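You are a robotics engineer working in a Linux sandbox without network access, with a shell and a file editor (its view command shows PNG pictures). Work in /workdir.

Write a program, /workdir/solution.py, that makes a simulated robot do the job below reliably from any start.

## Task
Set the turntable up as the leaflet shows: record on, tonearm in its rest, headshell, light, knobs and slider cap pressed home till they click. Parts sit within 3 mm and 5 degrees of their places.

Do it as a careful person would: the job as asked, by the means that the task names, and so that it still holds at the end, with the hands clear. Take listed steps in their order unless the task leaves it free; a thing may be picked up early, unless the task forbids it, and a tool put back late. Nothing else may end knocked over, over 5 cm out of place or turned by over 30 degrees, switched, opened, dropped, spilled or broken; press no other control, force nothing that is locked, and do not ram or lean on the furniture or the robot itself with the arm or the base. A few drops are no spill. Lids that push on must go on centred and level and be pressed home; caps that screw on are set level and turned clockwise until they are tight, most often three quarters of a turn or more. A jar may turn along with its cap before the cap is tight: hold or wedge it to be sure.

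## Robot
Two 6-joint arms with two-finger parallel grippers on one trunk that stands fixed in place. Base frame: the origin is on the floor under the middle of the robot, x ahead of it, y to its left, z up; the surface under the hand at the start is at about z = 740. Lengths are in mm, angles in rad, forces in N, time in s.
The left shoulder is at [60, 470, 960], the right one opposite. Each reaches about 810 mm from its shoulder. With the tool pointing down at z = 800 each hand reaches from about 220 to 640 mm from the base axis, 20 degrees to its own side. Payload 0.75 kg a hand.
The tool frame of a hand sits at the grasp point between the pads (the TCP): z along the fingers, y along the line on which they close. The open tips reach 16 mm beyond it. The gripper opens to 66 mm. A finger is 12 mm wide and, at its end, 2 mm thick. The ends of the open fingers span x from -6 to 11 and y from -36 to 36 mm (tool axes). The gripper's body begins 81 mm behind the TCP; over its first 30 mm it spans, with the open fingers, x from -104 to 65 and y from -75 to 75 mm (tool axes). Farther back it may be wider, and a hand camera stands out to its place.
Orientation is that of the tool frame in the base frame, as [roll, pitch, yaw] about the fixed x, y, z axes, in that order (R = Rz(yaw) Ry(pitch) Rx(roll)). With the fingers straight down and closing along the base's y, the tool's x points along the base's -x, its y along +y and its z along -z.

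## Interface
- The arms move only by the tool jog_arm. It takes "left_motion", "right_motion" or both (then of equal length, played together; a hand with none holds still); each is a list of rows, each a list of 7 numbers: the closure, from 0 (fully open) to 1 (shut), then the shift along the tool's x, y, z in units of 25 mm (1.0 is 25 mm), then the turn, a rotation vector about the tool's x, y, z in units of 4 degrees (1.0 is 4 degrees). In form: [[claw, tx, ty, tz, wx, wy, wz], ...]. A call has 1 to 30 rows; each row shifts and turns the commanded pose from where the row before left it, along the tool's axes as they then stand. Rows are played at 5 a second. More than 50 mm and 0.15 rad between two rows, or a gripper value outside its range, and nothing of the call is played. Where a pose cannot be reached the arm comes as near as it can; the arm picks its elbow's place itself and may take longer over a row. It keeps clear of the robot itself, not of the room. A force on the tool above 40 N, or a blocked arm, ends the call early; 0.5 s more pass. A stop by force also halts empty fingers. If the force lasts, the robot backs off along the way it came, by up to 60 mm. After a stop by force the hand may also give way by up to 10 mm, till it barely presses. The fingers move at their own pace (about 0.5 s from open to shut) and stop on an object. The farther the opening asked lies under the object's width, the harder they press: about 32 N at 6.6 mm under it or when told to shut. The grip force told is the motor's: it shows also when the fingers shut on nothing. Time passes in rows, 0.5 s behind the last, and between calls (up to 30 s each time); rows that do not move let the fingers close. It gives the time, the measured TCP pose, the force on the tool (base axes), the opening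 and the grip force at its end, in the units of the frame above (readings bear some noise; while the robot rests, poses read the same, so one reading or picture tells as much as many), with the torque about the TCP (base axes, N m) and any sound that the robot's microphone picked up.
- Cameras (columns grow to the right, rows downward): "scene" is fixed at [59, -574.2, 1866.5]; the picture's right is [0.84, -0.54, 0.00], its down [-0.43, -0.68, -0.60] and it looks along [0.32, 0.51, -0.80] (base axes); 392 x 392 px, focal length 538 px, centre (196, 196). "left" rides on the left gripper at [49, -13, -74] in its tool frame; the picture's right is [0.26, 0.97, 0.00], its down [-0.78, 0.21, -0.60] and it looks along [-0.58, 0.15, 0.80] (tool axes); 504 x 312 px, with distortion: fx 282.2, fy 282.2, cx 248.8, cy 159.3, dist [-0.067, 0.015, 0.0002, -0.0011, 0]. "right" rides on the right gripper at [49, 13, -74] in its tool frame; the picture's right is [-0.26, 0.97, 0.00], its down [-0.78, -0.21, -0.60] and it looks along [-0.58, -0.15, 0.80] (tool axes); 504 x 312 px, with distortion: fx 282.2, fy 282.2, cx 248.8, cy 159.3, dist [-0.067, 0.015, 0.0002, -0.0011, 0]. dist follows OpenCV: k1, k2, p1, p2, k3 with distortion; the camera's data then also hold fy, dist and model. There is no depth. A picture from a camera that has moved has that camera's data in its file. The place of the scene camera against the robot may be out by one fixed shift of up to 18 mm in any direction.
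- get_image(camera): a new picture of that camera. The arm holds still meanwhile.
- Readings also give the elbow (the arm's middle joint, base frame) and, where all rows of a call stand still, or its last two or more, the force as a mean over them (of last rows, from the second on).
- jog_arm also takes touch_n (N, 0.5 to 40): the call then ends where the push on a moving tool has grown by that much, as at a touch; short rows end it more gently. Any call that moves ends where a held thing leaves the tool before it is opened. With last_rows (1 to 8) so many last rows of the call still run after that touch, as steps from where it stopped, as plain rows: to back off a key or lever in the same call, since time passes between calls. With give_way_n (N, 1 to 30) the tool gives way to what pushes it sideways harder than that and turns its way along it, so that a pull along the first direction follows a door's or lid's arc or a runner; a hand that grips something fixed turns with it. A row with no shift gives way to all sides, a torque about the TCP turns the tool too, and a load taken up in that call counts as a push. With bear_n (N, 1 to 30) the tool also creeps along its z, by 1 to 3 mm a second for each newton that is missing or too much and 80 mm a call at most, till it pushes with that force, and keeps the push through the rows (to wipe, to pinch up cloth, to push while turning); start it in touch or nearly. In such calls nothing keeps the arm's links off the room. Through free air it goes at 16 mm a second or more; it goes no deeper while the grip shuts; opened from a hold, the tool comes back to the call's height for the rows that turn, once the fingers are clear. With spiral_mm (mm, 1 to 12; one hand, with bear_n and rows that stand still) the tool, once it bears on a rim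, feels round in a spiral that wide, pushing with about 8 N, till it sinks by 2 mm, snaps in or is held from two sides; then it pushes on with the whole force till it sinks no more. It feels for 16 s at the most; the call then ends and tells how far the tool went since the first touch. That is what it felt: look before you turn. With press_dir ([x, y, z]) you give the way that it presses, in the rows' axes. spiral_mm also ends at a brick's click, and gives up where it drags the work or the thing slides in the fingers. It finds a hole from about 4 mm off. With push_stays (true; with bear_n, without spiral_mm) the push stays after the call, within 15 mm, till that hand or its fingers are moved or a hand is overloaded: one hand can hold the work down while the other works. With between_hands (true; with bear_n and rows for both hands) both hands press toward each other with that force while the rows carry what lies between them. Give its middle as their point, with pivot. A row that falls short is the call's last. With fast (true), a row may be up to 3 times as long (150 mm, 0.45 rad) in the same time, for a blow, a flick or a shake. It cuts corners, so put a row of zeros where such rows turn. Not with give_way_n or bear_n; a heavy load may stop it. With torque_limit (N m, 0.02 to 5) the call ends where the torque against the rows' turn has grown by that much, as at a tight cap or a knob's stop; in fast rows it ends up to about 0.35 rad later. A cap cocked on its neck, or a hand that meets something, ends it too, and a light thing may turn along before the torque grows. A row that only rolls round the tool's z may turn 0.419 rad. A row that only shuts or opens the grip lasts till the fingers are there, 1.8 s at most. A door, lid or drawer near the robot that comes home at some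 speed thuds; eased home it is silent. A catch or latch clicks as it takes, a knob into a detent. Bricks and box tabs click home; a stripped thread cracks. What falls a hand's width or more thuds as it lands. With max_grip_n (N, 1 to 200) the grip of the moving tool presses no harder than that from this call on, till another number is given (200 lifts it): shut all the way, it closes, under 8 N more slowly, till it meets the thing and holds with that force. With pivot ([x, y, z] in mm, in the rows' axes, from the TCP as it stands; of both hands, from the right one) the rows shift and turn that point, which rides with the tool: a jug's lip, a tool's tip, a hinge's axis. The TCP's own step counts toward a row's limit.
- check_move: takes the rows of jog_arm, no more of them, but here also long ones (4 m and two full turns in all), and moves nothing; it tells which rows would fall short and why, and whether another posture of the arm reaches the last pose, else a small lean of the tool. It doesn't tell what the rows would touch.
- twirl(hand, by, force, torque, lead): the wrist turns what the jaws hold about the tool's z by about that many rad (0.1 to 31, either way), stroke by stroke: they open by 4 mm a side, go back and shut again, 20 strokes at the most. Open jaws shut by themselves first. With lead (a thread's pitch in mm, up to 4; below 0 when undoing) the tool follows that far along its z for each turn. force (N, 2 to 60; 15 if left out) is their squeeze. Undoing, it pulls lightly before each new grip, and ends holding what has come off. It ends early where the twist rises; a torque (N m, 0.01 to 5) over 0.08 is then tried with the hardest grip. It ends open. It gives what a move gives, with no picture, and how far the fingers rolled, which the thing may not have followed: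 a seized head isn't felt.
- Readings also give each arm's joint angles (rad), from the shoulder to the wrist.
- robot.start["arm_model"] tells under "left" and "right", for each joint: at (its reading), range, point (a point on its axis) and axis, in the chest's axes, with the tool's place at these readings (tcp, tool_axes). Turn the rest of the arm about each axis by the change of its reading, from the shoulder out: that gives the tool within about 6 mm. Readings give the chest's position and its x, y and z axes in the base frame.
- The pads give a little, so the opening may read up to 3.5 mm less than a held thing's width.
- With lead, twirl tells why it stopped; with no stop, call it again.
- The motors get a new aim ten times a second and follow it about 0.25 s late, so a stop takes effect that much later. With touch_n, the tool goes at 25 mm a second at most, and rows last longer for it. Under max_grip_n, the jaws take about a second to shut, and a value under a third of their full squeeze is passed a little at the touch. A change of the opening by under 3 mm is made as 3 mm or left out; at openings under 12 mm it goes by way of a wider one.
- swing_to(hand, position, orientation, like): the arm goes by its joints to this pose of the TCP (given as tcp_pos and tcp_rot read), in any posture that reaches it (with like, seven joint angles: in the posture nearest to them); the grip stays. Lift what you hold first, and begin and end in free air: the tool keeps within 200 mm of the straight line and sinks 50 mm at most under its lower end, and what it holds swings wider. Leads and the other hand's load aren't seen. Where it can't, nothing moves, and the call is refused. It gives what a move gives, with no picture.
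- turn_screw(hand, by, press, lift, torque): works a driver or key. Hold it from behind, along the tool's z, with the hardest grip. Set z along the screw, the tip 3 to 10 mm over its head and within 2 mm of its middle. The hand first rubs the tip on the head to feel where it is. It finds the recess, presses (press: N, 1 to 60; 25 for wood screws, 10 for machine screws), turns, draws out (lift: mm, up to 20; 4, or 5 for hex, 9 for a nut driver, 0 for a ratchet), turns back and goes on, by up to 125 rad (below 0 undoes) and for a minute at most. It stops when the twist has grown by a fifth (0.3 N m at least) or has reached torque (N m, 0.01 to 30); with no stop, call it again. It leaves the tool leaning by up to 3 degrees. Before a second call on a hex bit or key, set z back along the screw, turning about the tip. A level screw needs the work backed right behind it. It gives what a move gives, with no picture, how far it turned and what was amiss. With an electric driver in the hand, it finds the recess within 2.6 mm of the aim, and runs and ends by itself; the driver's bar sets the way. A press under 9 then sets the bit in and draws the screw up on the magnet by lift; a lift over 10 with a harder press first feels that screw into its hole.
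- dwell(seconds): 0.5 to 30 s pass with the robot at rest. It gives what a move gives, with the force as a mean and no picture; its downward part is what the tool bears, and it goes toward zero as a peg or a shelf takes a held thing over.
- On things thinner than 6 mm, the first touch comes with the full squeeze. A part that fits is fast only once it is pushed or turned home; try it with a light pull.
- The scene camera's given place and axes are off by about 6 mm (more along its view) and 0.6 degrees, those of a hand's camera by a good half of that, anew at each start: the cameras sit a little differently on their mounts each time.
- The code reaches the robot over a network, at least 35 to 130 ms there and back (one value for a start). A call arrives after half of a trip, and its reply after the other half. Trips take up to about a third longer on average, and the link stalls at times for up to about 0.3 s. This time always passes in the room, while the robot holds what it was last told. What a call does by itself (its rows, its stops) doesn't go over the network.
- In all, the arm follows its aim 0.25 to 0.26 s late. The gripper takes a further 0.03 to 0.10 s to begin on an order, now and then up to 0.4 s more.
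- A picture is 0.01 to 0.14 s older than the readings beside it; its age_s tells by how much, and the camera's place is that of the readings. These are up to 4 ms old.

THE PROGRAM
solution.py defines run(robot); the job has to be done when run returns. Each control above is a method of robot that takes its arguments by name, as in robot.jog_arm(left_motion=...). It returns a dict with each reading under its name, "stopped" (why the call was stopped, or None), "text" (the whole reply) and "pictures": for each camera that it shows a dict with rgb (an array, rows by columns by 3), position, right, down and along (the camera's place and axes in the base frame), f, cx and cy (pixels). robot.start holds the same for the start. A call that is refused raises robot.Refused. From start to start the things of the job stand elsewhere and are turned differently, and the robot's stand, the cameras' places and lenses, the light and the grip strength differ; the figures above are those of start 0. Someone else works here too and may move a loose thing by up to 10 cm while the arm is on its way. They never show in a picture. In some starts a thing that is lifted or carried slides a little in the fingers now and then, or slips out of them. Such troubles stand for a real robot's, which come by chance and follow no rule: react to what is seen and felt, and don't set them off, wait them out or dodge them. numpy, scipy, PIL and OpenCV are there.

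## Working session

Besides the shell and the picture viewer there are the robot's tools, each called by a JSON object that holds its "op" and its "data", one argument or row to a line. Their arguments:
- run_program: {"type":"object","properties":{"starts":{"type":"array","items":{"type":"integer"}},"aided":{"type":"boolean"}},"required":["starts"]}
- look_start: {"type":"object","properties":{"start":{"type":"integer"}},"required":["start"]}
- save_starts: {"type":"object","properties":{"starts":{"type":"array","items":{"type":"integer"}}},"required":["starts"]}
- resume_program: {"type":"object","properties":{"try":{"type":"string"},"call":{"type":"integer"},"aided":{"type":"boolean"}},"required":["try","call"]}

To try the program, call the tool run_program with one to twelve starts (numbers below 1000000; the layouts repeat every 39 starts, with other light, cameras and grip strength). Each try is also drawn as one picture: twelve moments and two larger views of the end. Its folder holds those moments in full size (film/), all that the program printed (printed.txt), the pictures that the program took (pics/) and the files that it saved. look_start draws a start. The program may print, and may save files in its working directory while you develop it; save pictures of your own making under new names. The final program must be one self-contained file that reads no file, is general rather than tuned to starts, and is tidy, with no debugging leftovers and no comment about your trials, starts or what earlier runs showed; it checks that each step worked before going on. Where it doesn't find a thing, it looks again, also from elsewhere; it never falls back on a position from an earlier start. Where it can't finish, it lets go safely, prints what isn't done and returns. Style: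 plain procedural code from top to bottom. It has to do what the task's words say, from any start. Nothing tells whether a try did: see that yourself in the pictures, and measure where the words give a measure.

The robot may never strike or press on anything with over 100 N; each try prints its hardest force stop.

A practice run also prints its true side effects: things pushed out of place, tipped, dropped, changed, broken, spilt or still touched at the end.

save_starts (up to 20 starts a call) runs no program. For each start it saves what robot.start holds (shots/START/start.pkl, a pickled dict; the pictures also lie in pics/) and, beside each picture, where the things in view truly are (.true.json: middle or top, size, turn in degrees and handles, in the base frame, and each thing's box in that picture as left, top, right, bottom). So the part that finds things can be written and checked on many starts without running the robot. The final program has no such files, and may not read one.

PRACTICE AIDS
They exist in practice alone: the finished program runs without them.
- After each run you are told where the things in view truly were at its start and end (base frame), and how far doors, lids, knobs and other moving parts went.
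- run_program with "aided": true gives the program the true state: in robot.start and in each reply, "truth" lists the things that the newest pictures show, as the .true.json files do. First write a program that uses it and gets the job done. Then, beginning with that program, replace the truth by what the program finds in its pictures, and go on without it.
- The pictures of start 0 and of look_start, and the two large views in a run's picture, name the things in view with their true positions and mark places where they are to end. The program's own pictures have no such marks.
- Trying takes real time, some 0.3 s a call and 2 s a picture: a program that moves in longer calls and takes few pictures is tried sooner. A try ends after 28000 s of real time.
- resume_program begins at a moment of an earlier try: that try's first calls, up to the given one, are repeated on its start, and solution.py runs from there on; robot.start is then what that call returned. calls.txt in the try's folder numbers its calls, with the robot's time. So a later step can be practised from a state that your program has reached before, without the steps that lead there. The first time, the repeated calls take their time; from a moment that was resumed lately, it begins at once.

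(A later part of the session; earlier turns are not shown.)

```bash
cd /workdir && ls && wc -l src/*.py && cat src/00_head.py src/10_geom.py src/20_shapes.py
```

```text
aided.py
an1.py
an10.py
an11.py
an12.py
an13.py
an2.py
an3.py
an4.py
an5.py
an6.py
an7.py
an8.py
an9.py
arm0.py
ba.py
basem.py
cal8.pkl
cal9.pkl
cal9_13.pkl
cal9_19.pkl
cal9_23.pkl
d2.py
d3.py
d4.py
dbg.py
dev.py
e1.py
e2.py
e3.py
e4.py
e5.py
e6.py
explib.py
fing.py
g8.pkl
g8_3.pkl
g8_4.pkl
g8_5.pkl
g8_6.pkl
head.py
kin.py
lg.sh
m0.py
m1.py
m2.py
m3.py
m4.py
m5.py
m6.py
mk.sh
p0.py
p0s.py
p1.py
pics
poses8.pkl
rec.py
resume.txt
runs
sheet.py
shots
show.py
solution.py
src
start0
summ.py
sv.py
t1.py
t2.py
truthmap.py
v
xl.py
   63 src/00_head.py
   82 src/10_geom.py
  116 src/20_shapes.py
   68 src/25_base.py
   94 src/27_parts.py
  164 src/30_fit.py
  129 src/40_kin.py
  147 src/50_move.py
  128 src/55_travel.py
   86 src/60_sight.py
  142 src/70_plan.py
  211 src/80_handle.py
 1430 total
"""Sets the turntable up as its leaflet shows, with two arms and their hand cameras."""
from itertools import product
from types import SimpleNamespace

import cv2
import numpy as np
from scipy.spatial import ConvexHull
from scipy.spatial.transform import Rotation

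EYE = np.eye(3)
UP = EYE[2]
TABLE = 740.0

# The arms: waist, shoulder, elbow, forearm, wrist and roll.
SHOULDERS = {"left": np.array([60.0, 470, 960]), "right": np.array([60.0, -470, 960])}
JOINT_SIGNS = {"left": np.array([-1, 1, 1, -1, 1, -1]), "right": np.ones(6)}
JOINT_AXES = np.array([2, 1, 1, 2, 1, 2])
LINKS = [(offset, ((axis + 1) % 3, (axis + 2) % 3)) for axis, offset in
         zip(JOINT_AXES, [(0, 0, 0), (0, 0, 0), (59.55, 0, 300), (0, 0, 300), (0, 0, 0), (0, 0, 0)])]
HAND_LENGTH = 199.8
FULL_OPENING = 66.0
TIP = np.array([2.9, 0, 16])
STANDOFF = 42.0
FOREARM_RADIUS = 42.0
TRUNK_FRONT, STAND_FRONT, STAND_TOP = 90.0, 182.0, 840.0
OTHER = {"left": "right", "right": "left"}
LEAST_BEND = 0.15
MASSES = [(1, 0.8, (10, 0, 210)), (2, 0.32, (0, 0, 110)), (3, 0.41, (0, 0, -45)), (4, 0.115, (0, 0, 42)),
          (5, 0.85, (-17, 0, 112))]
COMPLIANCE = np.array([2.6, 2.6, 2.2, 9, 7, 10]) / 1000
FRICTION = np.array([4, 12.5, 7.5, 2.5, 2.5, 4]) / 1000
ROW_UNITS = np.repeat([25, np.radians(4)], 3)

# How far off the mount, the six links and the camera may be: three shifts and three turns each.
ERROR_SPREADS = np.repeat([[3, 0.005]] + 6 * [[0.7, 0.002]] + [[3, 0.004]], 3, axis=1)
ERROR_SPREADS[range(1, 7), 3 + JOINT_AXES] = [0.02, 0.01, 0.01, 0.045, 0.045, 0.045]

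# For each colour, how redness, yellowness and brightness drop at its outer edge, and how much any edge counts.
COLOURS = ["any", "dark", "light", "steel", "red", "yellow", "blue", "green", "gold", "orange", "teal", "wood"]
TINTS = np.array([[0, 0, 0, 1], [0, 0, -0.6, 0.2], [0, 0, 0.6, 0.2], [-0.3, -1, 0, 0.55], [1, 0, 0, 0.1],
                  [0, 1, 0, 0.1], [-0.3, -1, 0, 0.1], [-1, 0, 0, 0.1], [0.3, 1, 0, 0.15], [1, 0.4, 0, 0.1],
                  [-1, -0.5, 0, 0.1], [1, 0.6, 0, 0.3]], np.float32)
EDGE_NOISE = 1.5

# The turntable's base, in its own frame: x toward the controls, y toward the back.
DECK = 47.0
POST, PIVOT, REST, SOCKET, TAB = (-64, 12), (58, 50), (58, -12), (4, -84), (126, -80)
KNOB_SPOTS = {"red": (126, 72), "yellow": (126, 22), "blue": (126, -28)}
DISCS = ("slipmat", "record")
STANCE_KEYS = ("tool", "pose", "back", "away", "askew", "opening")
LEG_COST = 5.0

JOB = SimpleNamespace()
ARMS = {}
PLACES = {}
SHAPES = {}
PARTS = {}


class Setback(Exception):
    """A step that didn't work and may be tried again."""


# ---------------------------------------------------------------- poses

def rot(vector):
    return cv2.Rodrigues(np.asarray(vector, float))[0]


def rx(degrees):
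    return rot([np.radians(degrees), 0, 0])


def ry(degrees):
    return rot([0, np.radians(degrees), 0])


def rz(degrees):
    return rot([0, 0, np.radians(degrees)])


def pose(R=EYE, t=(0, 0, 0)):
    T = np.eye(4)
    T[:3, :3], T[:3, 3] = R, t
    return T


def shift(*t):
    return pose(EYE, np.ravel(t))


def inv(T):
    return pose(T[:3, :3].T, -T[:3, :3].T @ T[:3, 3])


def apply(T, X):
    return np.asarray(X, float) @ T[:3, :3].T + T[:3, 3]


def step_pose(v):
    """The pose of a small step: three shifts and a rotation vector."""
    return pose(rot(v[3:6]), v[:3])


def step_of(T):
    return np.r_[T[:3, 3], Rotation.from_matrix(T[:3, :3]).as_rotvec()]


def moved(T, t):
    """T shifted by t in the outer frame."""
    return shift(t) @ T


def squared_up(R):
    u, _, v = np.linalg.svd(R)
    return u @ v


def unit(v):
    v = np.asarray(v, float)
    return v / (np.linalg.norm(v, axis=-1, keepdims=True) + 1e-12)


def norm(v):
    return np.linalg.norm(v, axis=-1)


def angle_between(A, B):
    return np.degrees(norm(step_of(inv(A) @ B)[3:]))


def heading(v):
    return np.degrees(np.arctan2(v[1], v[0]))


def wrap(degrees):
    return (degrees + 180) % 360 - 180


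def carry_matrix(T):
    """Turns a small step in T's own frame into the same step in the outer frame."""
    R, t = T[:3, :3], T[:3, 3]
    return np.block([[R, np.cross(t, R.T).T], [np.zeros((3, 3)), R]])


# ---------------------------------------------------------------- shapes
# A shape is a list of convex solids and printed lines. Each is cut into short edges that carry
# the normals of the faces beside them, a point on their inner side and the colour found there.

def cut_edges(a, b, na, nb, inner, colour, weight, printed):
    count = np.ceil(norm(b - a) / np.clip(norm(b - a) / 40, 1.5, 6)).astype(int)
    i = np.repeat(np.arange(len(a)), count)
    along = ((np.arange(len(i)) - np.repeat(np.cumsum(count) - count, count) + 0.5) / count[i])[:, None]
    return dict(mid=a[i] + along * (b - a)[i], run=((b - a) / count[:, None])[i], na=na[i], nb=nb[i],
                inner=np.broadcast_to(inner, a.shape)[i], colour=np.full(len(i), COLOURS.index(colour)),
                weight=np.full(len(i), float(weight)), printed=np.full(len(i), printed))


def solid(points, colour, weight=1.0, T=np.eye(4), rounded=False):
    """The hull of points given in frame T. Its bounds are a box there, or a cylinder about z if rounded."""
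    low, high = np.min(points, 0), np.max(points, 0)
    bounds = inv(T @ shift((low + high) / 2)), (high - low) / 2, rounded * (high - low)[:2].min() / 2
    points = apply(T, points)
    hull = ConvexHull(points)
    face, corner = np.nonzero(hull.neighbors > np.arange(len(hull.simplices))[:, None])
    na, nb = hull.equations[face, :3], hull.equations[hull.neighbors[face, corner], :3]
    bent = (na * nb).sum(1) < 0.99999
    a, b = (points[hull.simplices[face, (corner + k) % 3]][bent] for k in (1, 2))
    middle = points.mean(0)
    return dict(edges=cut_edges(a, b, na[bent], nb[bent], middle, colour, weight, False), points=points,
                planes=np.unique(hull.equations.round(5), axis=0), middle=middle,
                radius=norm(points - middle).max(), bounds=bounds, colour=colour)


def circle_points(r, z):
    a = np.linspace(0, 2 * np.pi, int(np.clip(4 * r, 24, 120)), endpoint=False)
    return np.c_[r * np.cos(a), r * np.sin(a), np.full(len(a), float(z))]


def turned(profile, colour, T=np.eye(4), weight=1.0):
    """A solid of revolution about z, from (radius, height) pairs."""
    widest = max(r for r, _ in profile)
    ring = circle_points(widest, 0) / widest
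    return solid(np.vstack([ring * r + [0, 0, z] for r, z in profile]), colour, weight, T, rounded=True)


def rod(r, z0, z1, colour, T=np.eye(4), ends=(0, 0), weight=1.0):
    """A cylinder about z, with chamfers of the given sizes at its two ends."""
    profile = {(r - ends[0], z0), (r, z0 + ends[0]), (r, z1 - ends[1]), (r - ends[1], z1)}
    return turned(sorted(profile), colour, T, weight)


def block(low, high, colour, fillet=0.0, weight=1.0, T=np.eye(4)):
    low, high = np.array(low, float), np.array(high, float)
    signs = np.array(list(product((-1, 1), repeat=3)))
    ball = unit([v for v in product(range(3), repeat=3) if max(v) == 2]) if fillet else np.zeros((1, 3))
    points = (low + high) / 2 + signs[:, None] * ((high - low) / 2 - fillet + fillet * ball)
    return solid(points.reshape(-1, 3), colour, weight, T)


def printed_lines(a, b, inner, facing, colour, weight=1.0):
    a, b = np.array(a, float), np.array(b, float)
    facing = np.broadcast_to(np.array(facing, float), a.shape)
    return dict(edges=cut_edges(a, b, facing, facing, inner, colour, weight, True))


def printed_circle(r, z, colour, T=np.eye(4), hole=False, facing=1, weight=1.0):
    """A circle on a face across z; the colour lies inside it, or outside if it is a hole."""
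    ring = circle_points(r, z)
    inner = apply(T, ring * [1.5, 1.5, 1] if hole else ring * [0.5, 0.5, 1])
    return printed_lines(apply(T, ring), apply(T, np.roll(ring, 1, 0)), inner, facing * T[:3, 2], colour, weight)


def printed_box(half_x, half_y, z, colour, T=np.eye(4), facing=1, weight=1.0):
    corners = apply(T, [(half_x, half_y, z), (-half_x, half_y, z), (-half_x, -half_y, z), (half_x, -half_y, z)])
    return printed_lines(corners, np.roll(corners, 1, 0), corners.mean(0), facing * T[:3, 2], colour, weight)


def shape(pieces):
    edges = {key: np.concatenate([p["edges"][key] for p in pieces]) for key in pieces[0]["edges"]}
    edges["piece"] = np.concatenate([np.full(len(p["edges"]["mid"]), i) for i, p in enumerate(pieces)])
    solids = [p for p in pieces if "planes" in p]
    points = np.vstack([s["points"] for s in solids] or [edges["mid"]])
    middle = (points.min(0) + points.max(0)) / 2
    return dict(edges=edges, solids=solids, points=points, middle=middle, radius=norm(points - middle).max())


def only_edges(piece, wanted):
    """The piece, of which only the edges at the wanted places are looked for."""
    piece["edges"]["weight"] *= wanted(*piece["edges"]["mid"].T)
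    return piece


def distance_to(s, X):
    """The signed distance of points from the bounds of a solid."""
    T, half, corner = s["bounds"]
    d = np.abs(apply(T, X)) - half
    flat = d[:, :2] + corner
    across = norm(np.maximum(flat, 0)) + np.minimum(flat.max(1), 0) - corner
    return np.hypot(np.maximum(across, 0), np.maximum(d[:, 2], 0)) + np.minimum(np.maximum(across, d[:, 2]), 0)


def hidden(X, eye, solids, margin):
    """Which points are cut off from the eye by the solids, grown by the margin."""
    out = np.zeros(len(X), bool)
    ray = X - eye
    square = (ray * ray).sum(1)
    for s in solids:
        to = s["middle"] - eye
        near = norm(np.clip(ray @ to / square, 0, 1)[:, None] * ray - to) < s["radius"] + 2 * max(margin, 0)
        near = np.flatnonzero(near & ~out)
        if len(near):
            slope = ray[near] @ s["planes"][:, :3].T
            height = s["planes"][:, :3] @ eye + s["planes"][:, 3] - margin
            t = -height / np.where(np.abs(slope) < 1e-9, 1e-9, slope)
            enter = np.where(slope <= -1e-9, t, 0).max(1)
            leave = np.where(slope > -1e-9, t, 1).min(1)
            out[near] = np.maximum(enter, 0) < np.minimum(leave, 1)
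    return out
```

```bash
cd /workdir && cat src/25_base.py src/27_parts.py src/30_fit.py
```

```text
# ---------------------------------------------------------------- the hand and the turntable's base

def finger_shape(width):
    """The two fingers in the tool's frame. Only the edges that stand against the background are looked for."""
    pieces = []
    for side in (-1, 1):
        def across(points):
            return (np.array(points) + [0, width / 2, 0]) * [1, side, 1]

        def on_outline(x, y, z):
            return (z > 15.9) | (z > -30) & ((x > 0) == (side * y - width / 2 > 0.85 + 0.27 * (16 - z)))

        corners = [*product((-2.1, 7.9), (0, 1.7), [16]), *product((-24, 20), (6.1, 28.7), [-45])]
        pieces.append(only_edges(solid(across(corners), "dark"), on_outline))
        ring = circle_points(10, 0)[:, [0, 2, 1]]
        boss = [ring + (x, y, z) for x, z in ((17, -50), (19, -66)) for y in (5, 28)]
        pieces.append(solid(across(np.vstack(boss + [[(-24, 6, -45), (-24, 29, -45)]])), "dark", 0))
    return shape(pieces)


def hand_spheres(hand, width):
    """Spheres (x, y, z, radius) that cover the hand, with a margin that grows away from the fingertips."""
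    spheres = []
    for z, side in product((16, 12, 8, 3, -3, -10, -18, -27, -36, -45), (-1, 1)):
        back = (16 - z) / 61
        for x, y in product((-2.1 - 20 * back, 2.9 - 5 * back, 7.9 + 10 * back), (8 * back, 1.7 + 25 * back)):
            spheres.append((x, side * (width / 2 + y), z, 0.3 + 4 * back))
    spheres += [(x, side * (width / 2 + 17), z, 17) for x, z, side in product((-12, 14), (-56, -74), (-1, 1))]
    spheres += [(x, y, -97, 21) for x, y in product((-8, 8), range(-60, 61, 20))]
    spheres += [(x, y, -112, 29) for x, y in product((-45, -66, -87), (-6, 6))]
    spheres += [(*ARMS[hand].camera[:2, 3], -90, 22), (28, 0, -102, 22)]
    spheres += [(0, 0, z, 38) for z in (-130, -165, -200)]
    return np.array(spheres, float)


def base_shape():
    body = block((-160, -110, 0), (160, 110, DECK), "dark", fillet=6.3, weight=0.5)
    pieces = [only_edges(body, lambda x, y, z: z > 12)]
    for colour, spot in KNOB_SPOTS.items():
        T = shift(*spot, DECK)
        pieces += [printed_circle(15.5, 0, colour, T), printed_circle(11.9, 0, colour, T, hole=True),
                   rod(2.95, 2, 14.5, "any", T, (0, 0.6), 0.5)]
    T = shift(*PIVOT, DECK)
    pieces += [rod(17, 0, 11.8, "dark", T, (0, 0.7), 0.5), rod(3.95, 11.8, 26.7, "any", T, (0, 0.8), 0.5)]
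    T = shift(*SOCKET, DECK)
    pieces += [rod(8.95, 0, 12.2, "any", T, (0, 0.5)), printed_circle(3.3, 12.2, "light", T, hole=True, weight=0.5)]
    T = shift(*POST, DECK)
    pieces += [printed_circle(12, 1.9, "light", T), rod(4.9, 1.9, 17.8, "gold", T, (0, 0.8))]
    T = shift(*REST, DECK)
    pieces += [block((-7.8, -3.9, 0), (7.8, 3.9, 26.6), "dark", weight=0.5, T=T)]
    pieces += [block((x, -3.9, 26.6), (x + 3.2, 3.9, 33.6), "dark", weight=0.5, T=T) for x in (-7.8, 4.6)]
    T = shift(*TAB, DECK)
    pieces += [block((-3.9, -0.95, 0), (3.9, 0.95, 11.7), "any", weight=0.5, T=T),
               printed_box(20, 2, 0, "dark", T, weight=0.5)]
    return shape(pieces)


def bystander_shapes():
    """The things that stay where they are."""
    rack = [block((-70, -55, 0), (70, 55, 8), "wood")]
    rack += [block((-70, y - 3, 8), (70, y + 3, 40), "wood") for y in (-35, -23, 23, 35)]
    tray = [block((-30, -55, 0), (30, 55, 16), "wood"), printed_circle(3.5, 16, "dark", shift(0, 30, 0))]
    tray += [block((x, -37, 16), (x + 5.7, -15, 19.5), "any", weight=0.5) for x in (-15.7, 10)]
    leaflet = [block((-210, 0, 0), (210, 3, 302), "light", T=shift(0, -98, 3) @ pose(rx(-29))),
               block((-190, 20, 0), (190, 96, 190), "any", weight=0)]
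    return {"rack": shape(rack), "tray": shape(tray), "leaflet": shape(leaflet)}


# ---------------------------------------------------------------- the parts
# Each part's frame has z up as the part is to sit; the counterweight's z is its bore.

def grips(point, closing, approach, width, reach, tilts=np.arange(-180, 180, 7.5), sides=(1, -1), cost=0.0):
    """Ways to hold a part at a point: the fingertips reach so far beyond it, tilted about the closing line."""
    found = []
    for tilt, side in product(tilts, sides):
        y, z = side * unit(closing), rot(unit(closing) * np.radians(tilt)) @ approach
        R = np.c_[np.cross(y, z), y, z]
        found.append((pose(R, point - R @ (TIP - [0, 0, reach])), width, cost, np.array(point, float)))
    return found


def add_part(name, pieces, holds, seat, engaged, way=-UP, order=1, flips=False, rests=(EYE,), clicks=False, hover=12,
             nose=(0, 0, 0), host=None):
    """Notes a part. It looks the same after 1 / order of a turn about z, and is pushed home the given way."""
    form = SHAPES[name] = shape(pieces)
    turns = [pose(rz(360 * k / order)) for k in range(order)]
    turns += [T @ shift(form["middle"]) @ pose(rx(180)) @ shift(-form["middle"]) for T in turns if flips]
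    tools, widths, costs, points = map(np.array, zip(*holds))
    PARTS[name] = SimpleNamespace(
        holds=tools, widths=widths, costs=costs, points=points, turns=np.array(turns), round=order > 6, seat=seat,
        engaged=engaged, way=np.array(way, float), clicks=clicks, hover=hover, nose=nose, host=host,
        rests=[pose(R, [0, 0, -(form["points"] @ R[2]).min()]) for R in rests])


def platter_pieces():
    pieces = [dict(edges=only_edges(rod(75, 0, 14.7, "any"), lambda x, y, z: z < 14)["edges"])]
    for inner, outer, count in ((62, 75, 24), (19.4, 27.7, 12)):
        pieces += [printed_circle(outer, 15, "any"), printed_circle(inner, 15, "any", hole=True)]
        half = inner * np.tan(np.pi / count)
        pieces += [block((inner, -half, 0), (outer - 0.6, half, 15), "any", weight=0, T=pose(rz(360 * k / count)))
                   for k in range(count)]
    return pieces + [only_edges(block((27, -5.4, 0), (62.5, 5.4, 14.8), "any", T=pose(rz(angle))),
                                lambda x, y, z: np.abs(np.hypot(x, y) - 45) < 16) for angle in (0, 120, 240)]


def disc_pieces(radius, colour, circles):
    return [rod(radius, 0, 2, colour)] + [printed_circle(r, z, ink, hole=hole, facing=z - 1)
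                                          for r, ink, hole in circles for z in (0, 2)]


def describe_parts():
    """The parts in the leaflet's order."""
    X, Y, down, lengthwise = EYE[0], EYE[1], -UP, pose(rx(-90))
    post, tube = shift(*POST, DECK + 2), shift(*PIVOT, DECK + 30.8)
    upright = np.arange(-67.5, 68, 7.5)

    add_part("hub", [rod(26, 0, 4, "gold"), rod(17.9, 4, 19, "any", ends=(0, 0.6)), printed_circle(17.3, 19, "any"),
                     rod(3.5, 19, 41.5, "any", ends=(0, 0.6))],
             grips((0, 0, 13), Y, down, 36, 6, sides=[1]), post, 16, order=36)
    add_part("platter", platter_pieces(), grips((0, 0, 9), Y, down, 55.4, 6, np.arange(-15, 53, 7.5)),
             post @ shift(0, 0, 4), 15, order=3, flips=True, hover=35, host="hub")
    PARTS["platter"].round = True
    add_part("slipmat", disc_pieces(83.7, "teal", [(3.6, "teal", True), (50, "light", True), (54.8, "light", False),
                                                   (70.3, "light", True), (75, "light", False)]),
             grips((76, 0, 1), UP, -X, 2, 7, [0], [1]), post @ shift(0, 0, 19), 13, order=36, flips=True, rests=(), host="hub")
    add_part("adapter", [turned([(18.4, 0), (18.7, 0.3), (18.7, 11), (15.8, 16)], "orange"),
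                         printed_circle(15.8, 16, "any"), printed_circle(3.6, 16, "any", hole=True),
                         printed_circle(3.6, 0, "any", hole=True, facing=-1)],
             grips((0, 0, 8), Y, down, 37.4, 4, sides=[1]), post @ shift(0, 0, 21), 21, order=36, host="hub")
    add_part("record", disc_pieces(87.4, "dark", [(19.3, "red", True), (44, "red", False)]),
             grips((79.5, 0, 1), UP, -X, 2, 7, [0], [1]), post @ shift(0, 0, 21), 11, order=36, flips=True, rests=(), host="adapter")

    T = shift(0, 0, 19) @ lengthwise
    add_part("tonearm", [rod(14, 0, 27.1, "any", ends=(0.7, 0.9)), rod(4, -84.2, -13.4, "any", T),
                         rod(6.25, -100, -84.2, "any", T, (0.3, 0.3)), rod(4.5, 13.4, 49, "any", T, (0, 0.5)),
                         printed_circle(3.15, -100, "dark", T, facing=-1, weight=2)],
             [hold for turn in (0, -25, 25) for hold in
              grips((0, 0, 16), rz(turn) @ X, down, 28, 8, upright, cost=abs(turn) / 40)],
             shift(*PIVOT, DECK + 11.8), 15)
    add_part("counterweight", [rod(14, -8, 8, "any", ends=(0.6, 0.6))] +
             [printed_circle(4.5, 8 * side, "dark", facing=side) for side in (1, -1)],
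             grips((0, 0, 0), Y, X, 28, 5, np.arange(-90, 91, 7.5), [1]), tube @ shift(0, 28, 0) @ lengthwise, 29, way=-Y,
             order=36, flips=True, hover=7, host="tonearm")
    add_part("headshell", [block((-9, -46.2, 2), (9, -6.2, 4.3), "red"), block((-7.8, -41.7, -12.5), (7.8, -11.2, 2), "red"),
                           rod(5.55, -6.2, 0, "any", lengthwise), rod(3, 0, 9.9, "gold", lengthwise, (0, 0.5)),
                           block((9, -40, 3.8), (21.5, -36.7, 4.8), "any")],
             grips((0, -21, -1), X, down, 18, 6, upright), tube @ shift(0, -100, 0), 10, way=Y, clicks=True, hover=8, nose=(0, 10, 0), host="tonearm")

    for colour, spot in KNOB_SPOTS.items():
        add_part(colour + " knob", [rod(10.55, 0, 18.8, colour, ends=(0, 0.7)), printed_circle(6.6, 19, colour, hole=True)],
                 grips((0, 0, 11.5), Y, down, 21, 6, sides=[1]) + grips((0, 0, 14), Y, down, 21, 4, upright, [1], 1.5),
                 shift(*spot, DECK + 1), 13.5, order=36, clicks=True)
    add_part("cap", [block((-7.2, -11.1, 0), (7.2, 11.1, 17), "green", 2.2), printed_box(1.1, 9.1, 17, "light"),
                     printed_box(4.6, 1.25, 0, "dark", facing=-1)],
             grips((0, 0, 9.5), Y, down, 22, 3, sides=[1]) + grips((0, 0, 10), X, down, 14.4, 4, sides=[1]) +
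             grips((0, 0, 8.5), UP, X, 17, 3), shift(*TAB, DECK + 2), 10, order=2, rests=(EYE, ry(90)), clicks=True)
    add_part("light", [rod(6.85, 0, 40, "any", ends=(0.5, 0.7)), rod(3, -10.8, 0, "gold", ends=(0.5, 0)),
                       dict(edges=only_edges(rod(6.9, 27.2, 34.3, "blue"), lambda x, y, z: np.abs(z - 30.7) > 3)["edges"])],
             grips((0, 0, 22), Y, down, 13.7, 2.5, sides=[1]) + grips((0, 0, 14.6), UP, X, 51, 2.5, [0], cost=1.5),
             shift(*SOCKET, DECK + 12.2), 11, order=36, rests=(ry(90),), clicks=True, nose=(0, 0, -11))


# ---------------------------------------------------------------- fitting shapes to pictures

def project(view, X):
    z = np.maximum(X[..., 2], 1e-3)
    x, y = X[..., 0] / z, X[..., 1] / z
    k1, k2, p1, p2, _ = view["dist"]
    r2 = np.minimum(x * x + y * y, 4)
    s = 1 + r2 * (k1 + r2 * k2)
    return np.stack([view["f"] * (x * s + 2 * p1 * x * y + p2 * (r2 + 2 * x * x)) + view["cx"],
                     view["fy"] * (y * s + p1 * (r2 + 2 * y * y) + 2 * p2 * x * y) + view["cy"]], -1)


def rays(view, pixels):
    K = np.array([[view["f"], 0, view["cx"]], [0, view["fy"], view["cy"]], [0, 0, 1]])
    xy = cv2.undistortPoints(np.asarray(pixels, float).reshape(-1, 1, 2), K, view["dist"]).reshape(-1, 2)
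    return np.c_[xy, np.ones(len(xy))]


def in_picture(view, pixels, border=2):
    h, w = view["rgb"].shape[:2]
    return ((pixels >= border) & (pixels <= [w - 1 - border, h - 1 - border])).all(-1)


def pick_pixels(image, pixels, way=cv2.INTER_LINEAR):
    maps = pixels.astype(np.float32).reshape(-1, pixels.shape[-2], 2)
    out = cv2.remap(image, maps, None, way, borderMode=cv2.BORDER_REPLICATE)
    return out.reshape(pixels.shape[:-1] + image.shape[2:])


def outline(view, form, T, blockers=(), most=700):
    """Samples of the visible outline of a shape whose pose in the camera's frame is T."""
    e = form["edges"]
    eye = inv(T)[:3, 3]
    sight = eye - e["mid"]
    a, b = (e["na"] * sight).sum(1), (e["nb"] * sight).sum(1)
    i = np.flatnonzero(np.where(e["printed"], a > 0.12 * norm(sight), a * b < 0) & (e["weight"] > 0))
    Y = apply(T, e["mid"][i])
    at = project(view, Y)
    keep = (Y[:, 2] > 15) & in_picture(view, at, 3)
    i, Y, at = i[keep], Y[keep], at[keep]
    run = project(view, Y + e["run"][i] @ T[:3, :3].T) - at
    length = norm(run)
    gap = max(2.0, length.sum() / most)
    keep = np.diff(np.floor(np.cumsum(length) / gap), prepend=0) > 0
    keep[keep] = ~hidden(e["mid"][i[keep]], eye, form["solids"], -0.25)
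    for other, T_other, margin in blockers:
        back = inv(T_other)
        keep[keep] = ~hidden(apply(back, Y[keep]), back[:3, 3], other["solids"], margin)
    i, Y, at, run = i[keep], Y[keep], at[keep], run[keep]
    normal = unit(run[:, ::-1] * [1, -1])
    inward = project(view, Y + 0.2 * unit(e["inner"][i] - e["mid"][i]) @ T[:3, :3].T) - at
    normal *= np.where((inward * normal).sum(1) > 0, -1, 1)[:, None]
    return dict(X=e["mid"][i], at=at, normal=normal, colour=e["colour"][i], piece=e["piece"][i],
                weight=e["weight"][i])


def tint(rgb):
    """Redness, yellowness and the logarithm of brightness."""
    r, g, b = np.moveaxis(np.maximum(rgb, 0), -1, 0)
    level = (r + g + b) / 3 + 25
    return np.stack([(r - g) / level, ((r + g) / 2 - b) / level, np.log(level - 15)], -1)


def edge_score(change, level, tint_change, colour):
    """How much a change of colour, from inside to outside, looks like the edge of that colour."""
    size = norm(change)
    hint = TINTS[colour]
    gate = np.clip(hint[..., 3] - 6 * (tint_change * hint[..., :3]).sum(-1), 0.03, 1)
    return gate * size / (size + 0.2 * level + 10)


def edge_candidates(view, line, reach):
    """Offsets and scores of the edges that lie across each sample of an outline."""
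    s = np.arange(-reach - 1.5, reach + 1.51, 0.5)
    along = line["normal"][:, None, ::-1] * [1, -1]
    at = line["at"][:, None] + s[:, None] * line["normal"][:, None]
    profile = sum(pick_pixels(view["image"], at + k * along, cv2.INTER_CUBIC) for k in (-1, 0, 1)) / 3
    change = (profile[:, 3:-1] + profile[:, 4:] - profile[:, 1:-3] - profile[:, :-4]) * 0.6
    tints = tint(profile)
    score = edge_score(change, norm(profile[:, 2:-2]), tints[:, 4:] - tints[:, :-4], line["colour"][:, None])
    size = norm(change)
    before, here, after = size[:, :-2], size[:, 1:-1], size[:, 2:]
    peak = (here >= before) & (here > after)
    offset = s[3:-3] + 0.25 * (before - after) / np.minimum(before - 2 * here + after, -1e-6) * peak
    return offset, score[:, 1:-1] * peak


def pixel_motion(view, T, X):
    """How the pictures of points move with a small step of their shape."""
    at = project(view, apply(T, X))
    ways = [np.broadcast_to(a, X.shape) for a in EYE] + [np.cross(a, X) for a in EYE]
    return np.stack([(project(view, apply(T, X + 1e-3 * way)) - at) * 1e3 for way in ways], -1)


def search(view, form, T, spread, blockers=(), tries=2500, keep=1):
    """The best poses near T, drawn at random with the given spread and narrowed down."""
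    line = outline(view, form, T, blockers, most=160)
    if len(line["X"]) < 12:
        return [T]
    if "slopes" not in view:
        soft = cv2.GaussianBlur(view["image"], (0, 0), 1.1)
        both = np.dstack([soft, tint(soft)])
        view["slopes"] = 3 * np.gradient(both, axis=1), 3 * np.gradient(both, axis=0), norm(soft)
    dx, dy, level = view["slopes"]
    motion = pixel_motion(view, T, line["X"]) @ spread
    nx, ny = line["normal"].T[:, None, :, None].astype(np.float32)

    def rate(z):
        at = np.rint(line["at"] + np.einsum("nij,kj->kni", motion, z)).astype(int)
        seen = in_picture(view, at)
        u, v = np.moveaxis(at * seen[..., None], -1, 0)
        change = dx[v, u] * nx + dy[v, u] * ny
        score = edge_score(change[..., :3], level[v, u], change[..., 3:], line["colour"])
        return np.where(seen, score, 0.1) @ line["weight"] / line["weight"].sum() - 0.004 * (z * z).sum(1)

    rng = np.random.default_rng(0)
    z = rng.normal(size=(tries, spread.shape[1]))
    score = np.concatenate([rate(part) for part in np.array_split(z, tries // 400 + 1)])
    best = np.argsort(-score)[:12]
    z, score = z[best], score[best]
    for size in (0.4, 0.25, 0.15, 0.1, 0.05):
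        trial = z[:, None] + size * rng.normal(size=(len(z), 30, z.shape[1]))
        trial[:, 0] = z
        rating = rate(trial.reshape(-1, z.shape[1])).reshape(len(z), -1)
        z, score = trial[np.arange(len(z)), rating.argmax(1)], rating.max(1)
    found = []
    for k in np.argsort(-score):
        if all(norm(motion @ (z[k] - other)).mean() > 3 for other in found):
            found.append(z[k])
    return [T @ step_pose(spread @ x) for x in found[:keep]]


def refine(view, form, T, prior, spread, blockers=(), widths=(2.5, 1.2, 0.7)):
    """Draws the shape's outline onto the picture's edges. Steps from the prior pose are spread @ z."""
    z = np.linalg.lstsq(spread, step_of(inv(prior) @ T), rcond=None)[0]
    result = dict(T=T, support=0.0, count=0, evidence=0.0, information=np.zeros((6, 6)))
    for width in widths:
        T = prior @ step_pose(spread @ z)
        line = outline(view, form, T, blockers)
        if len(line["X"]) < 10:
            return dict(result, support=0.0, evidence=0.0)
        offset, score = edge_candidates(view, line, np.ceil(2.5 * width))
        J = np.einsum("ni,nij->nj", line["normal"], pixel_motion(view, T, line["X"]))
        A, z0, rows = J @ spread, z, np.arange(len(J))
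        for w in (width, width, 0.8 * width, 0.7 * width, 0.7 * width):
            miss = offset - (A @ (z - z0))[:, None]
            likely = score ** 2 * np.exp(-0.5 * (miss / w) ** 2)
            best = likely.argmax(1)
            weight = line["weight"] * likely[rows, best] / (likely[rows, best] + 0.06) / (EDGE_NOISE * max(w, 0.6)) ** 2
            z = z + np.linalg.solve((A.T * weight) @ A + np.eye(len(z)), (A.T * weight) @ miss[rows, best] - z)
        hit = (score * (np.abs(offset - (A @ (z - z0))[:, None]) < 1.0)).max(1)
        good = np.clip((hit - 0.1) / 0.2, 0, 1)
        result = dict(T=prior @ step_pose(spread @ z), support=good @ line["weight"] / line["weight"].sum(),
                      count=len(J), evidence=(good - 0.4) @ line["weight"], information=(J.T * weight) @ J,
                      line=line, good=good, miss=miss[rows, best], surprise=norm(z))
    return result


def fit(view, form, T, spread, blockers=(), tries=2500, keep=2):
    """The pose of a shape in the camera's frame, from a guess T that is known to within the spread."""
    starts = search(view, form, T, spread, blockers, tries, keep)
    return max((refine(view, form, start, T, spread, blockers) for start in starts), key=lambda r: r["evidence"])
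```

```bash
cd /workdir && cat src/40_kin.py src/50_move.py
```

```text
# ---------------------------------------------------------------- the arms' geometry

def link_frames(hand, q, true=True):
    """The frames of the six links and of the tool: as they truly stand, or as the motors read."""
    q = np.asarray(q, float) * JOINT_SIGNS[hand]
    errors = ARMS[hand].error_poses if true else [np.eye(4)] * 7
    T, frames = shift(SHOULDERS[hand]) @ errors[0], []
    for j, (offset, (a, b)) in enumerate(LINKS):
        joint = np.tile(shift(offset), q.shape[:-1] + (1, 1))
        joint[..., a, a] = joint[..., b, b] = np.cos(q[..., j])
        joint[..., b, a], joint[..., a, b] = np.sin(q[..., j]), -np.sin(q[..., j])
        T = T @ joint @ errors[j + 1]
        frames.append(T)
    return np.stack(frames + [T @ shift(0, 0, HAND_LENGTH)], -3)


def tool_pose(hand, q=None, true=True):
    return link_frames(hand, ARMS[hand].q if q is None else q, true)[..., 6, :, :]


def joint_axes(hand, frames):
    axes = np.stack([frames[..., j, :3, axis] for j, axis in enumerate(JOINT_AXES)], -2)
    return axes * JOINT_SIGNS[hand][:, None]


def jacobian(hand, q, point=(0, 0, 0)):
    """How a point of the tool moves and turns with each joint, in the robot's axes."""
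    frames = link_frames(hand, q)
    axes = joint_axes(hand, frames)
    lever = (frames[..., 6:, :3, :] @ np.r_[point, 1]) - frames[..., :6, :3, 3]
    return np.swapaxes(np.concatenate([np.cross(axes, lever), axes], -1), -1, -2)


def gap_between(A, B, point=(0, 0, 0)):
    """The shift of a point and the turn that lead from pose A to pose B, in the outer axes."""
    return np.r_[apply(B, point) - apply(A, point), step_of(B @ inv(A))[3:]]


def rough_joints(hand, T, wrist_side):
    """Joint readings for tool poses, good to a few mm, with the wrist bent to one side; NaN out of reach."""
    arm = ARMS[hand]
    T = inv(shift(SHOULDERS[hand]) @ arm.error_poses[0]) @ T
    x, y, z = np.moveaxis(T[..., :3, 3] - HAND_LENGTH * T[..., :3, 2], -1, 0)
    upper, fore = norm(LINKS[2][0]), norm(LINKS[3][0])
    crook = np.arctan2(LINKS[2][0][0], LINKS[2][0][2])
    cosine = (x * x + y * y + z * z - upper ** 2 - fore ** 2) / (2 * upper * fore)
    bend = np.where(np.abs(cosine) < np.cos(LEAST_BEND), np.arccos(np.clip(cosine, -1, 1)), np.nan)
    waist = np.arctan2(y, x)
    lean = np.arctan2(np.hypot(x, y), z) - np.arctan2(fore * np.sin(bend), upper + fore * np.cos(bend))
    c, s = np.cos(lean + bend), np.sin(lean + bend)
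    forearm_axes = np.array([[np.cos(waist) * c, np.sin(waist) * c, -s], [-np.sin(waist), np.cos(waist), 0 * s],
                             [np.cos(waist) * s, np.sin(waist) * s, c]])
    M = np.einsum("ij...,...jk->ik...", forearm_axes, T[..., :3, :3])
    q = np.stack([waist, lean - crook, bend + crook, np.arctan2(wrist_side * M[1, 2], wrist_side * M[0, 2]),
                  wrist_side * np.arccos(np.clip(M[2, 2], -1, 1)),
                  np.arctan2(wrist_side * M[2, 1], -wrist_side * M[2, 0])], -1)
    return (q - arm.errors[range(1, 7), 3 + JOINT_AXES]) * JOINT_SIGNS[hand]


def exact_joints(hand, T, q):
    """The joint readings near q at which the tool stands at T."""
    scale = np.repeat([1, 200], 3)
    for _ in range(4):
        J = jacobian(hand, q) * scale[:, None]
        step = np.linalg.solve(J.T @ J + np.eye(6), J.T @ (gap_between(tool_pose(hand, q), T) * scale))
        q = q + step * min(1, 0.3 / (np.abs(step).max() + 1e-9))
    return q


def joint_room(hand, q):
    """How far the joints are from their limits and the wrist from standing straight."""
    low, high = ARMS[hand].limits.T
    room = np.minimum(np.minimum(q - low, high - q).min(-1), np.abs(q[..., 4]) - 0.15)
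    return np.nan_to_num(room, nan=-1)


def sag(hand, q):
    """How far the joints give under the arm's own weight."""
    frames = link_frames(hand, q)
    axes, torque = joint_axes(hand, frames), 0
    for link, mass, middle in MASSES:
        lever = frames[..., link, None, :3, :] @ np.r_[middle, 1] - frames[..., :6, :3, 3]
        torque = torque - 9.81e-3 * mass * np.cross(axes, lever)[..., 2] * (np.arange(6) <= link)
    return torque * COMPLIANCE * [0, 1, 1, 1, 1, 0]


def camera_pose(hand):
    """Where the camera truly sits in the tool's frame."""
    return ARMS[hand].camera @ ARMS[hand].error_poses[7]


def sighting_slopes(hand, q, stand):
    """How the seen pose of a stand of the base (or of the fingers, for None) changes with the unknowns."""
    frames = link_frames(hand, q)
    eye = frames[6] @ camera_pose(hand)
    thing = frames[6] if stand is None else JOB.stands[stand]
    arm_slopes = np.zeros((6, 2, 8, 6))
    for k, frame in enumerate([shift(SHOULDERS[hand]), *frames[:6], eye]):
        if stand is not None or k == 7:
            arm_slopes[:, list(ARMS).index(hand), k] = -carry_matrix(inv(thing) @ frame)
    stand_slopes = np.zeros((6, len(JOB.stands), 3))
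    if stand is not None:
        stand_slopes[:, stand] = np.eye(6)[:, [0, 1, 5]]
    noise = carry_matrix(inv(thing) @ frames[6]) * np.repeat([0.15, 0.0005], 3)
    return inv(eye) @ thing, np.c_[arm_slopes.reshape(6, -1), stand_slopes.reshape(6, -1)], noise @ noise.T


def calibrate():
    """Fits the errors of the arms' mounts, links and cameras to all sightings of the fingers and of the base."""
    weights = 1 / np.r_[np.tile(ERROR_SPREADS.ravel(), 2), np.tile([30, 30, 0.15], len(JOB.stands))] ** 2
    for turn in range(4):
        errors = np.ravel([arm.errors for arm in ARMS.values()])
        H, pull = np.diag(weights), -weights * np.r_[errors, np.zeros(3 * len(JOB.stands))]
        for s in JOB.sightings:
            expected, A, noise = sighting_slopes(s["hand"], s["q"], s["stand"])
            miss = step_of(inv(s["T"]) @ expected)
            W = np.linalg.inv(np.linalg.inv(s["information"] + 1e-6 * np.eye(6)) + noise)
            s["misfit"] = miss @ W @ miss
            W = W / (1 + s["misfit"] / 30) if turn > 1 else W
            H, pull = H + A.T @ W @ A, pull - A.T @ W @ miss
        step = np.linalg.solve(H, pull)
        for arm, change in zip(ARMS.values(), step[:len(errors)].reshape(2, 8, 6)):
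            arm.errors = arm.errors + change
            arm.error_poses = [step_pose(e) for e in arm.errors]
        JOB.stands = [T @ step_pose([dx, dy, 0, 0, 0, yaw])
                      for T, (dx, dy, yaw) in zip(JOB.stands, step[len(errors):].reshape(-1, 3))]
    JOB.doubt = np.linalg.inv(H)


# ---------------------------------------------------------------- moving the arms

def read_pose(reply, hand):
    return pose(Rotation.from_euler("xyz", reply[hand + "_tcp_rot"]).as_matrix(), reply[hand + "_tcp_pos"])


def take_readings(reply):
    """Notes a reply. The joint readings are coarse, so they are fused with the finer pose reading."""
    for hand, arm in ARMS.items():
        q = np.delete(reply[hand + "_joint angles"], 2)
        J, weights = jacobian(hand, q), np.repeat([1 / 0.1 ** 2, 1 / 0.001 ** 2], 3)
        miss = gap_between(tool_pose(hand, q, true=False), read_pose(reply, hand))
        arm.q = q + np.linalg.solve((J.T * weights) @ J + np.eye(6) / 0.00055 ** 2, (J.T * weights) @ miss)
        arm.width = reply[hand + "_gripper_width"]
        arm.force = np.array(reply.get(hand + "_mean force", reply[hand + "_ft_force"]))
    JOB.reply = reply
    JOB.snaps += "snap" in str(reply.get("heard"))
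    return reply


def play(hand, aims, rest=3, **options):
    """Sends the arm through joint aims, one row each, and lets it come to rest."""
    arm = ARMS[hand]
    poses = tool_pose(hand, np.array([arm.aim, *aims]), true=False)
    steps = [step_of(inv(a) @ b) / ROW_UNITS for a, b in zip(poses, poses[1:])] + rest * [np.zeros(6)]
    rows = [[float(arm.claw), *step.tolist()] for step in steps]
    for first in range(0, len(rows), 30):
        reply = take_readings(JOB.robot.jog_arm(**{hand + "_motion": rows[first:first + 30]}, **options))
        if reply["stopped"]:
            break
    if reply["stopped"] or "bear_n" in options:
        arm.aim, arm.aim_is_sure = arm.q - sag(hand, arm.q), False
    elif len(aims):
        arm.aim = aims[-1]
    return reply


def aim_for(hand, q, way):
    """The aim that brings the joints to q when they go the given way: it leads them by their sag and friction."""
    return q - sag(hand, q) - ARMS[hand].bias + FRICTION * way


def learn_bias(hand, before, way):
    """Notes what sag and friction leave unexplained in the joints that have just moved the way they were driven."""
    arm = ARMS[hand]
    slipped = ((arm.q - before) * way > 0.002) & arm.aim_is_sure
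    arm.bias = np.clip(arm.bias + 0.55 * slipped * (aim_for(hand, arm.q, way) - arm.aim), -0.03, 0.03)


def glide(hand, T, pace=12, rest=3, free=True):
    """Moves the tool straight to T at about pace mm a row. If it is free of any touch, the joints' bias is learnt."""
    arm = ARMS[hand]
    start, path = tool_pose(hand), [arm.q]
    gap = gap_between(start, T)
    count = int(max(norm(gap[:3]) / pace, norm(gap[3:]) / 0.07)) + 1
    shares = np.arange(1, count + 1) / count
    for s in shares:
        path.append(exact_joints(hand, pose(rot(s * gap[3:]) @ start[:3, :3], start[:3, 3] + s * gap[:3]), path[-1]))
    path = np.array(path)
    if joint_room(hand, path[-1]) < -0.1 or norm(gap_between(tool_pose(hand, path[-1]), T)[:3]) > 4:
        raise Setback("a pose is out of reach")
    ways = np.tanh(np.diff(path, axis=0) * count / 0.0015)
    if play(hand, aim_for(hand, path[1:], ways), rest)["stopped"]:
        raise Setback(f"the hand was stopped: {JOB.reply['stopped']}")
    if free:
        learn_bias(hand, path[0], ways[-1])


def settle(hand, T, point, within, axis=np.zeros(3), tries=6):
    """Nudges the tool till the given point of it lies where T has it. Small misses along the axis don't count."""
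    arm = ARMS[hand]
    for attempt in range(tries + 1):
        gap = gap_between(tool_pose(hand), T, point)
        gap[:3] -= axis * np.clip(gap[:3] @ axis, -1, 1)
        if norm(gap[:3]) < within and norm(gap[3:]) < 0.02 or attempt == tries:
            return norm(gap[:3])
        J = jacobian(hand, arm.q, point) * np.repeat([1, 40], 3)[:, None]
        damping = np.diag([15, 15, 15, 90, 90, 20]) ** 2
        step = 0.8 * np.linalg.solve(J.T @ J + damping, J.T @ (gap * np.repeat([1, 40], 3)))
        way, before = np.sign(step) * (np.abs(step) * norm(J.T) > 0.2), arm.q
        aim = aim_for(hand, arm.q + step, 0.85 * way)
        aim = np.where(way * (aim - arm.aim) < np.abs(step), arm.aim + step * np.abs(way), aim)
        if play(hand, [aim], rest=2)["stopped"]:
            raise Setback(f"the hand was stopped: {JOB.reply['stopped']}")
        learn_bias(hand, before, way)


def swing(hand, q, halvings=3):
    """Moves the arm by its joints to the readings q, in stretches that each keep close to a straight line."""
    arm = ARMS[hand]
    aim = np.clip(aim_for(hand, q, np.tanh((q - arm.q) / 0.05)), *arm.limits.T)
    path = tool_pose(hand, np.linspace(arm.aim, aim, 9), true=False)
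    at = path[:, :3, 3]
    if not halvings or norm(at - np.linspace(at[0], at[-1], 9)).max() < 110 and at[:, 2].min() > at[[0, -1], 2].min() - 30:
        try:
            reply = take_readings(JOB.robot.swing_to(
                hand=hand, position=at[-1].tolist(), like=np.insert(aim, 2, 0).tolist(),
                orientation=Rotation.from_matrix(path[-1, :3, :3]).as_euler("xyz").tolist()))
        except JOB.robot.Refused as refusal:
            if not halvings:
                raise Setback(f"a swing was refused: {refusal}") from None
        else:
            arm.aim, arm.aim_is_sure = aim, not reply["stopped"]
            if reply["stopped"]:
                arm.aim = arm.q - sag(hand, arm.q)
                raise Setback(f"a swing was stopped: {reply['stopped']}")
            return
    middles = np.linspace(arm.q, q, 6)[2:4]
    swing(hand, middles[np.abs(middles[:, 4]).argmax()], halvings - 1)
    swing(hand, q, halvings - 1)


def set_opening(hand, width, **options):
    ARMS[hand].claw = float(np.clip(1 - width / FULL_OPENING, 0, 1))
    return play(hand, [], rest=3, **options)


def take_picture(hand):
    """A picture of a hand's camera, with the camera's true place."""
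    picture = JOB.robot.get_image(camera=hand)["pictures"][hand]
    return make_view(hand, picture)


def make_view(hand, picture):
    arm = ARMS[hand]
    rgb = np.asarray(picture["rgb"])
    return dict(hand=hand, q=arm.q, width=arm.width, rgb=rgb, image=rgb.astype(np.float32), f=picture["f"],
                fy=picture.get("fy", picture["f"]), cx=picture["cx"] - 0.5, cy=picture["cy"] - 0.5,
                dist=np.array(picture.get("dist", np.zeros(5)), float), T=tool_pose(hand) @ camera_pose(hand))


def wake_up(robot):
    """Sets up what is known about the arms from the start's readings."""
    JOB.robot, JOB.sightings, JOB.stands, JOB.seated, JOB.snaps = robot, [], [], {}, 0
    PLACES.clear()
    for hand in SHOULDERS:
        picture = robot.start["pictures"][hand]
        eye = pose(squared_up(np.c_[picture["right"], picture["down"], picture["along"]]), picture["position"])
        ARMS[hand] = SimpleNamespace(
            limits=np.delete(robot.start["arm_model"][hand]["range"], 2, 0), errors=np.zeros((8, 6)),
            error_poses=[np.eye(4)] * 8, camera=inv(read_pose(robot.start, hand)) @ eye,
            claw=0.0, bias=np.zeros(6), aim_is_sure=False, held=None, hold=None)
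    take_readings(robot.start)
    for hand, arm in ARMS.items():
        arm.aim = arm.q - sag(hand, arm.q)
```

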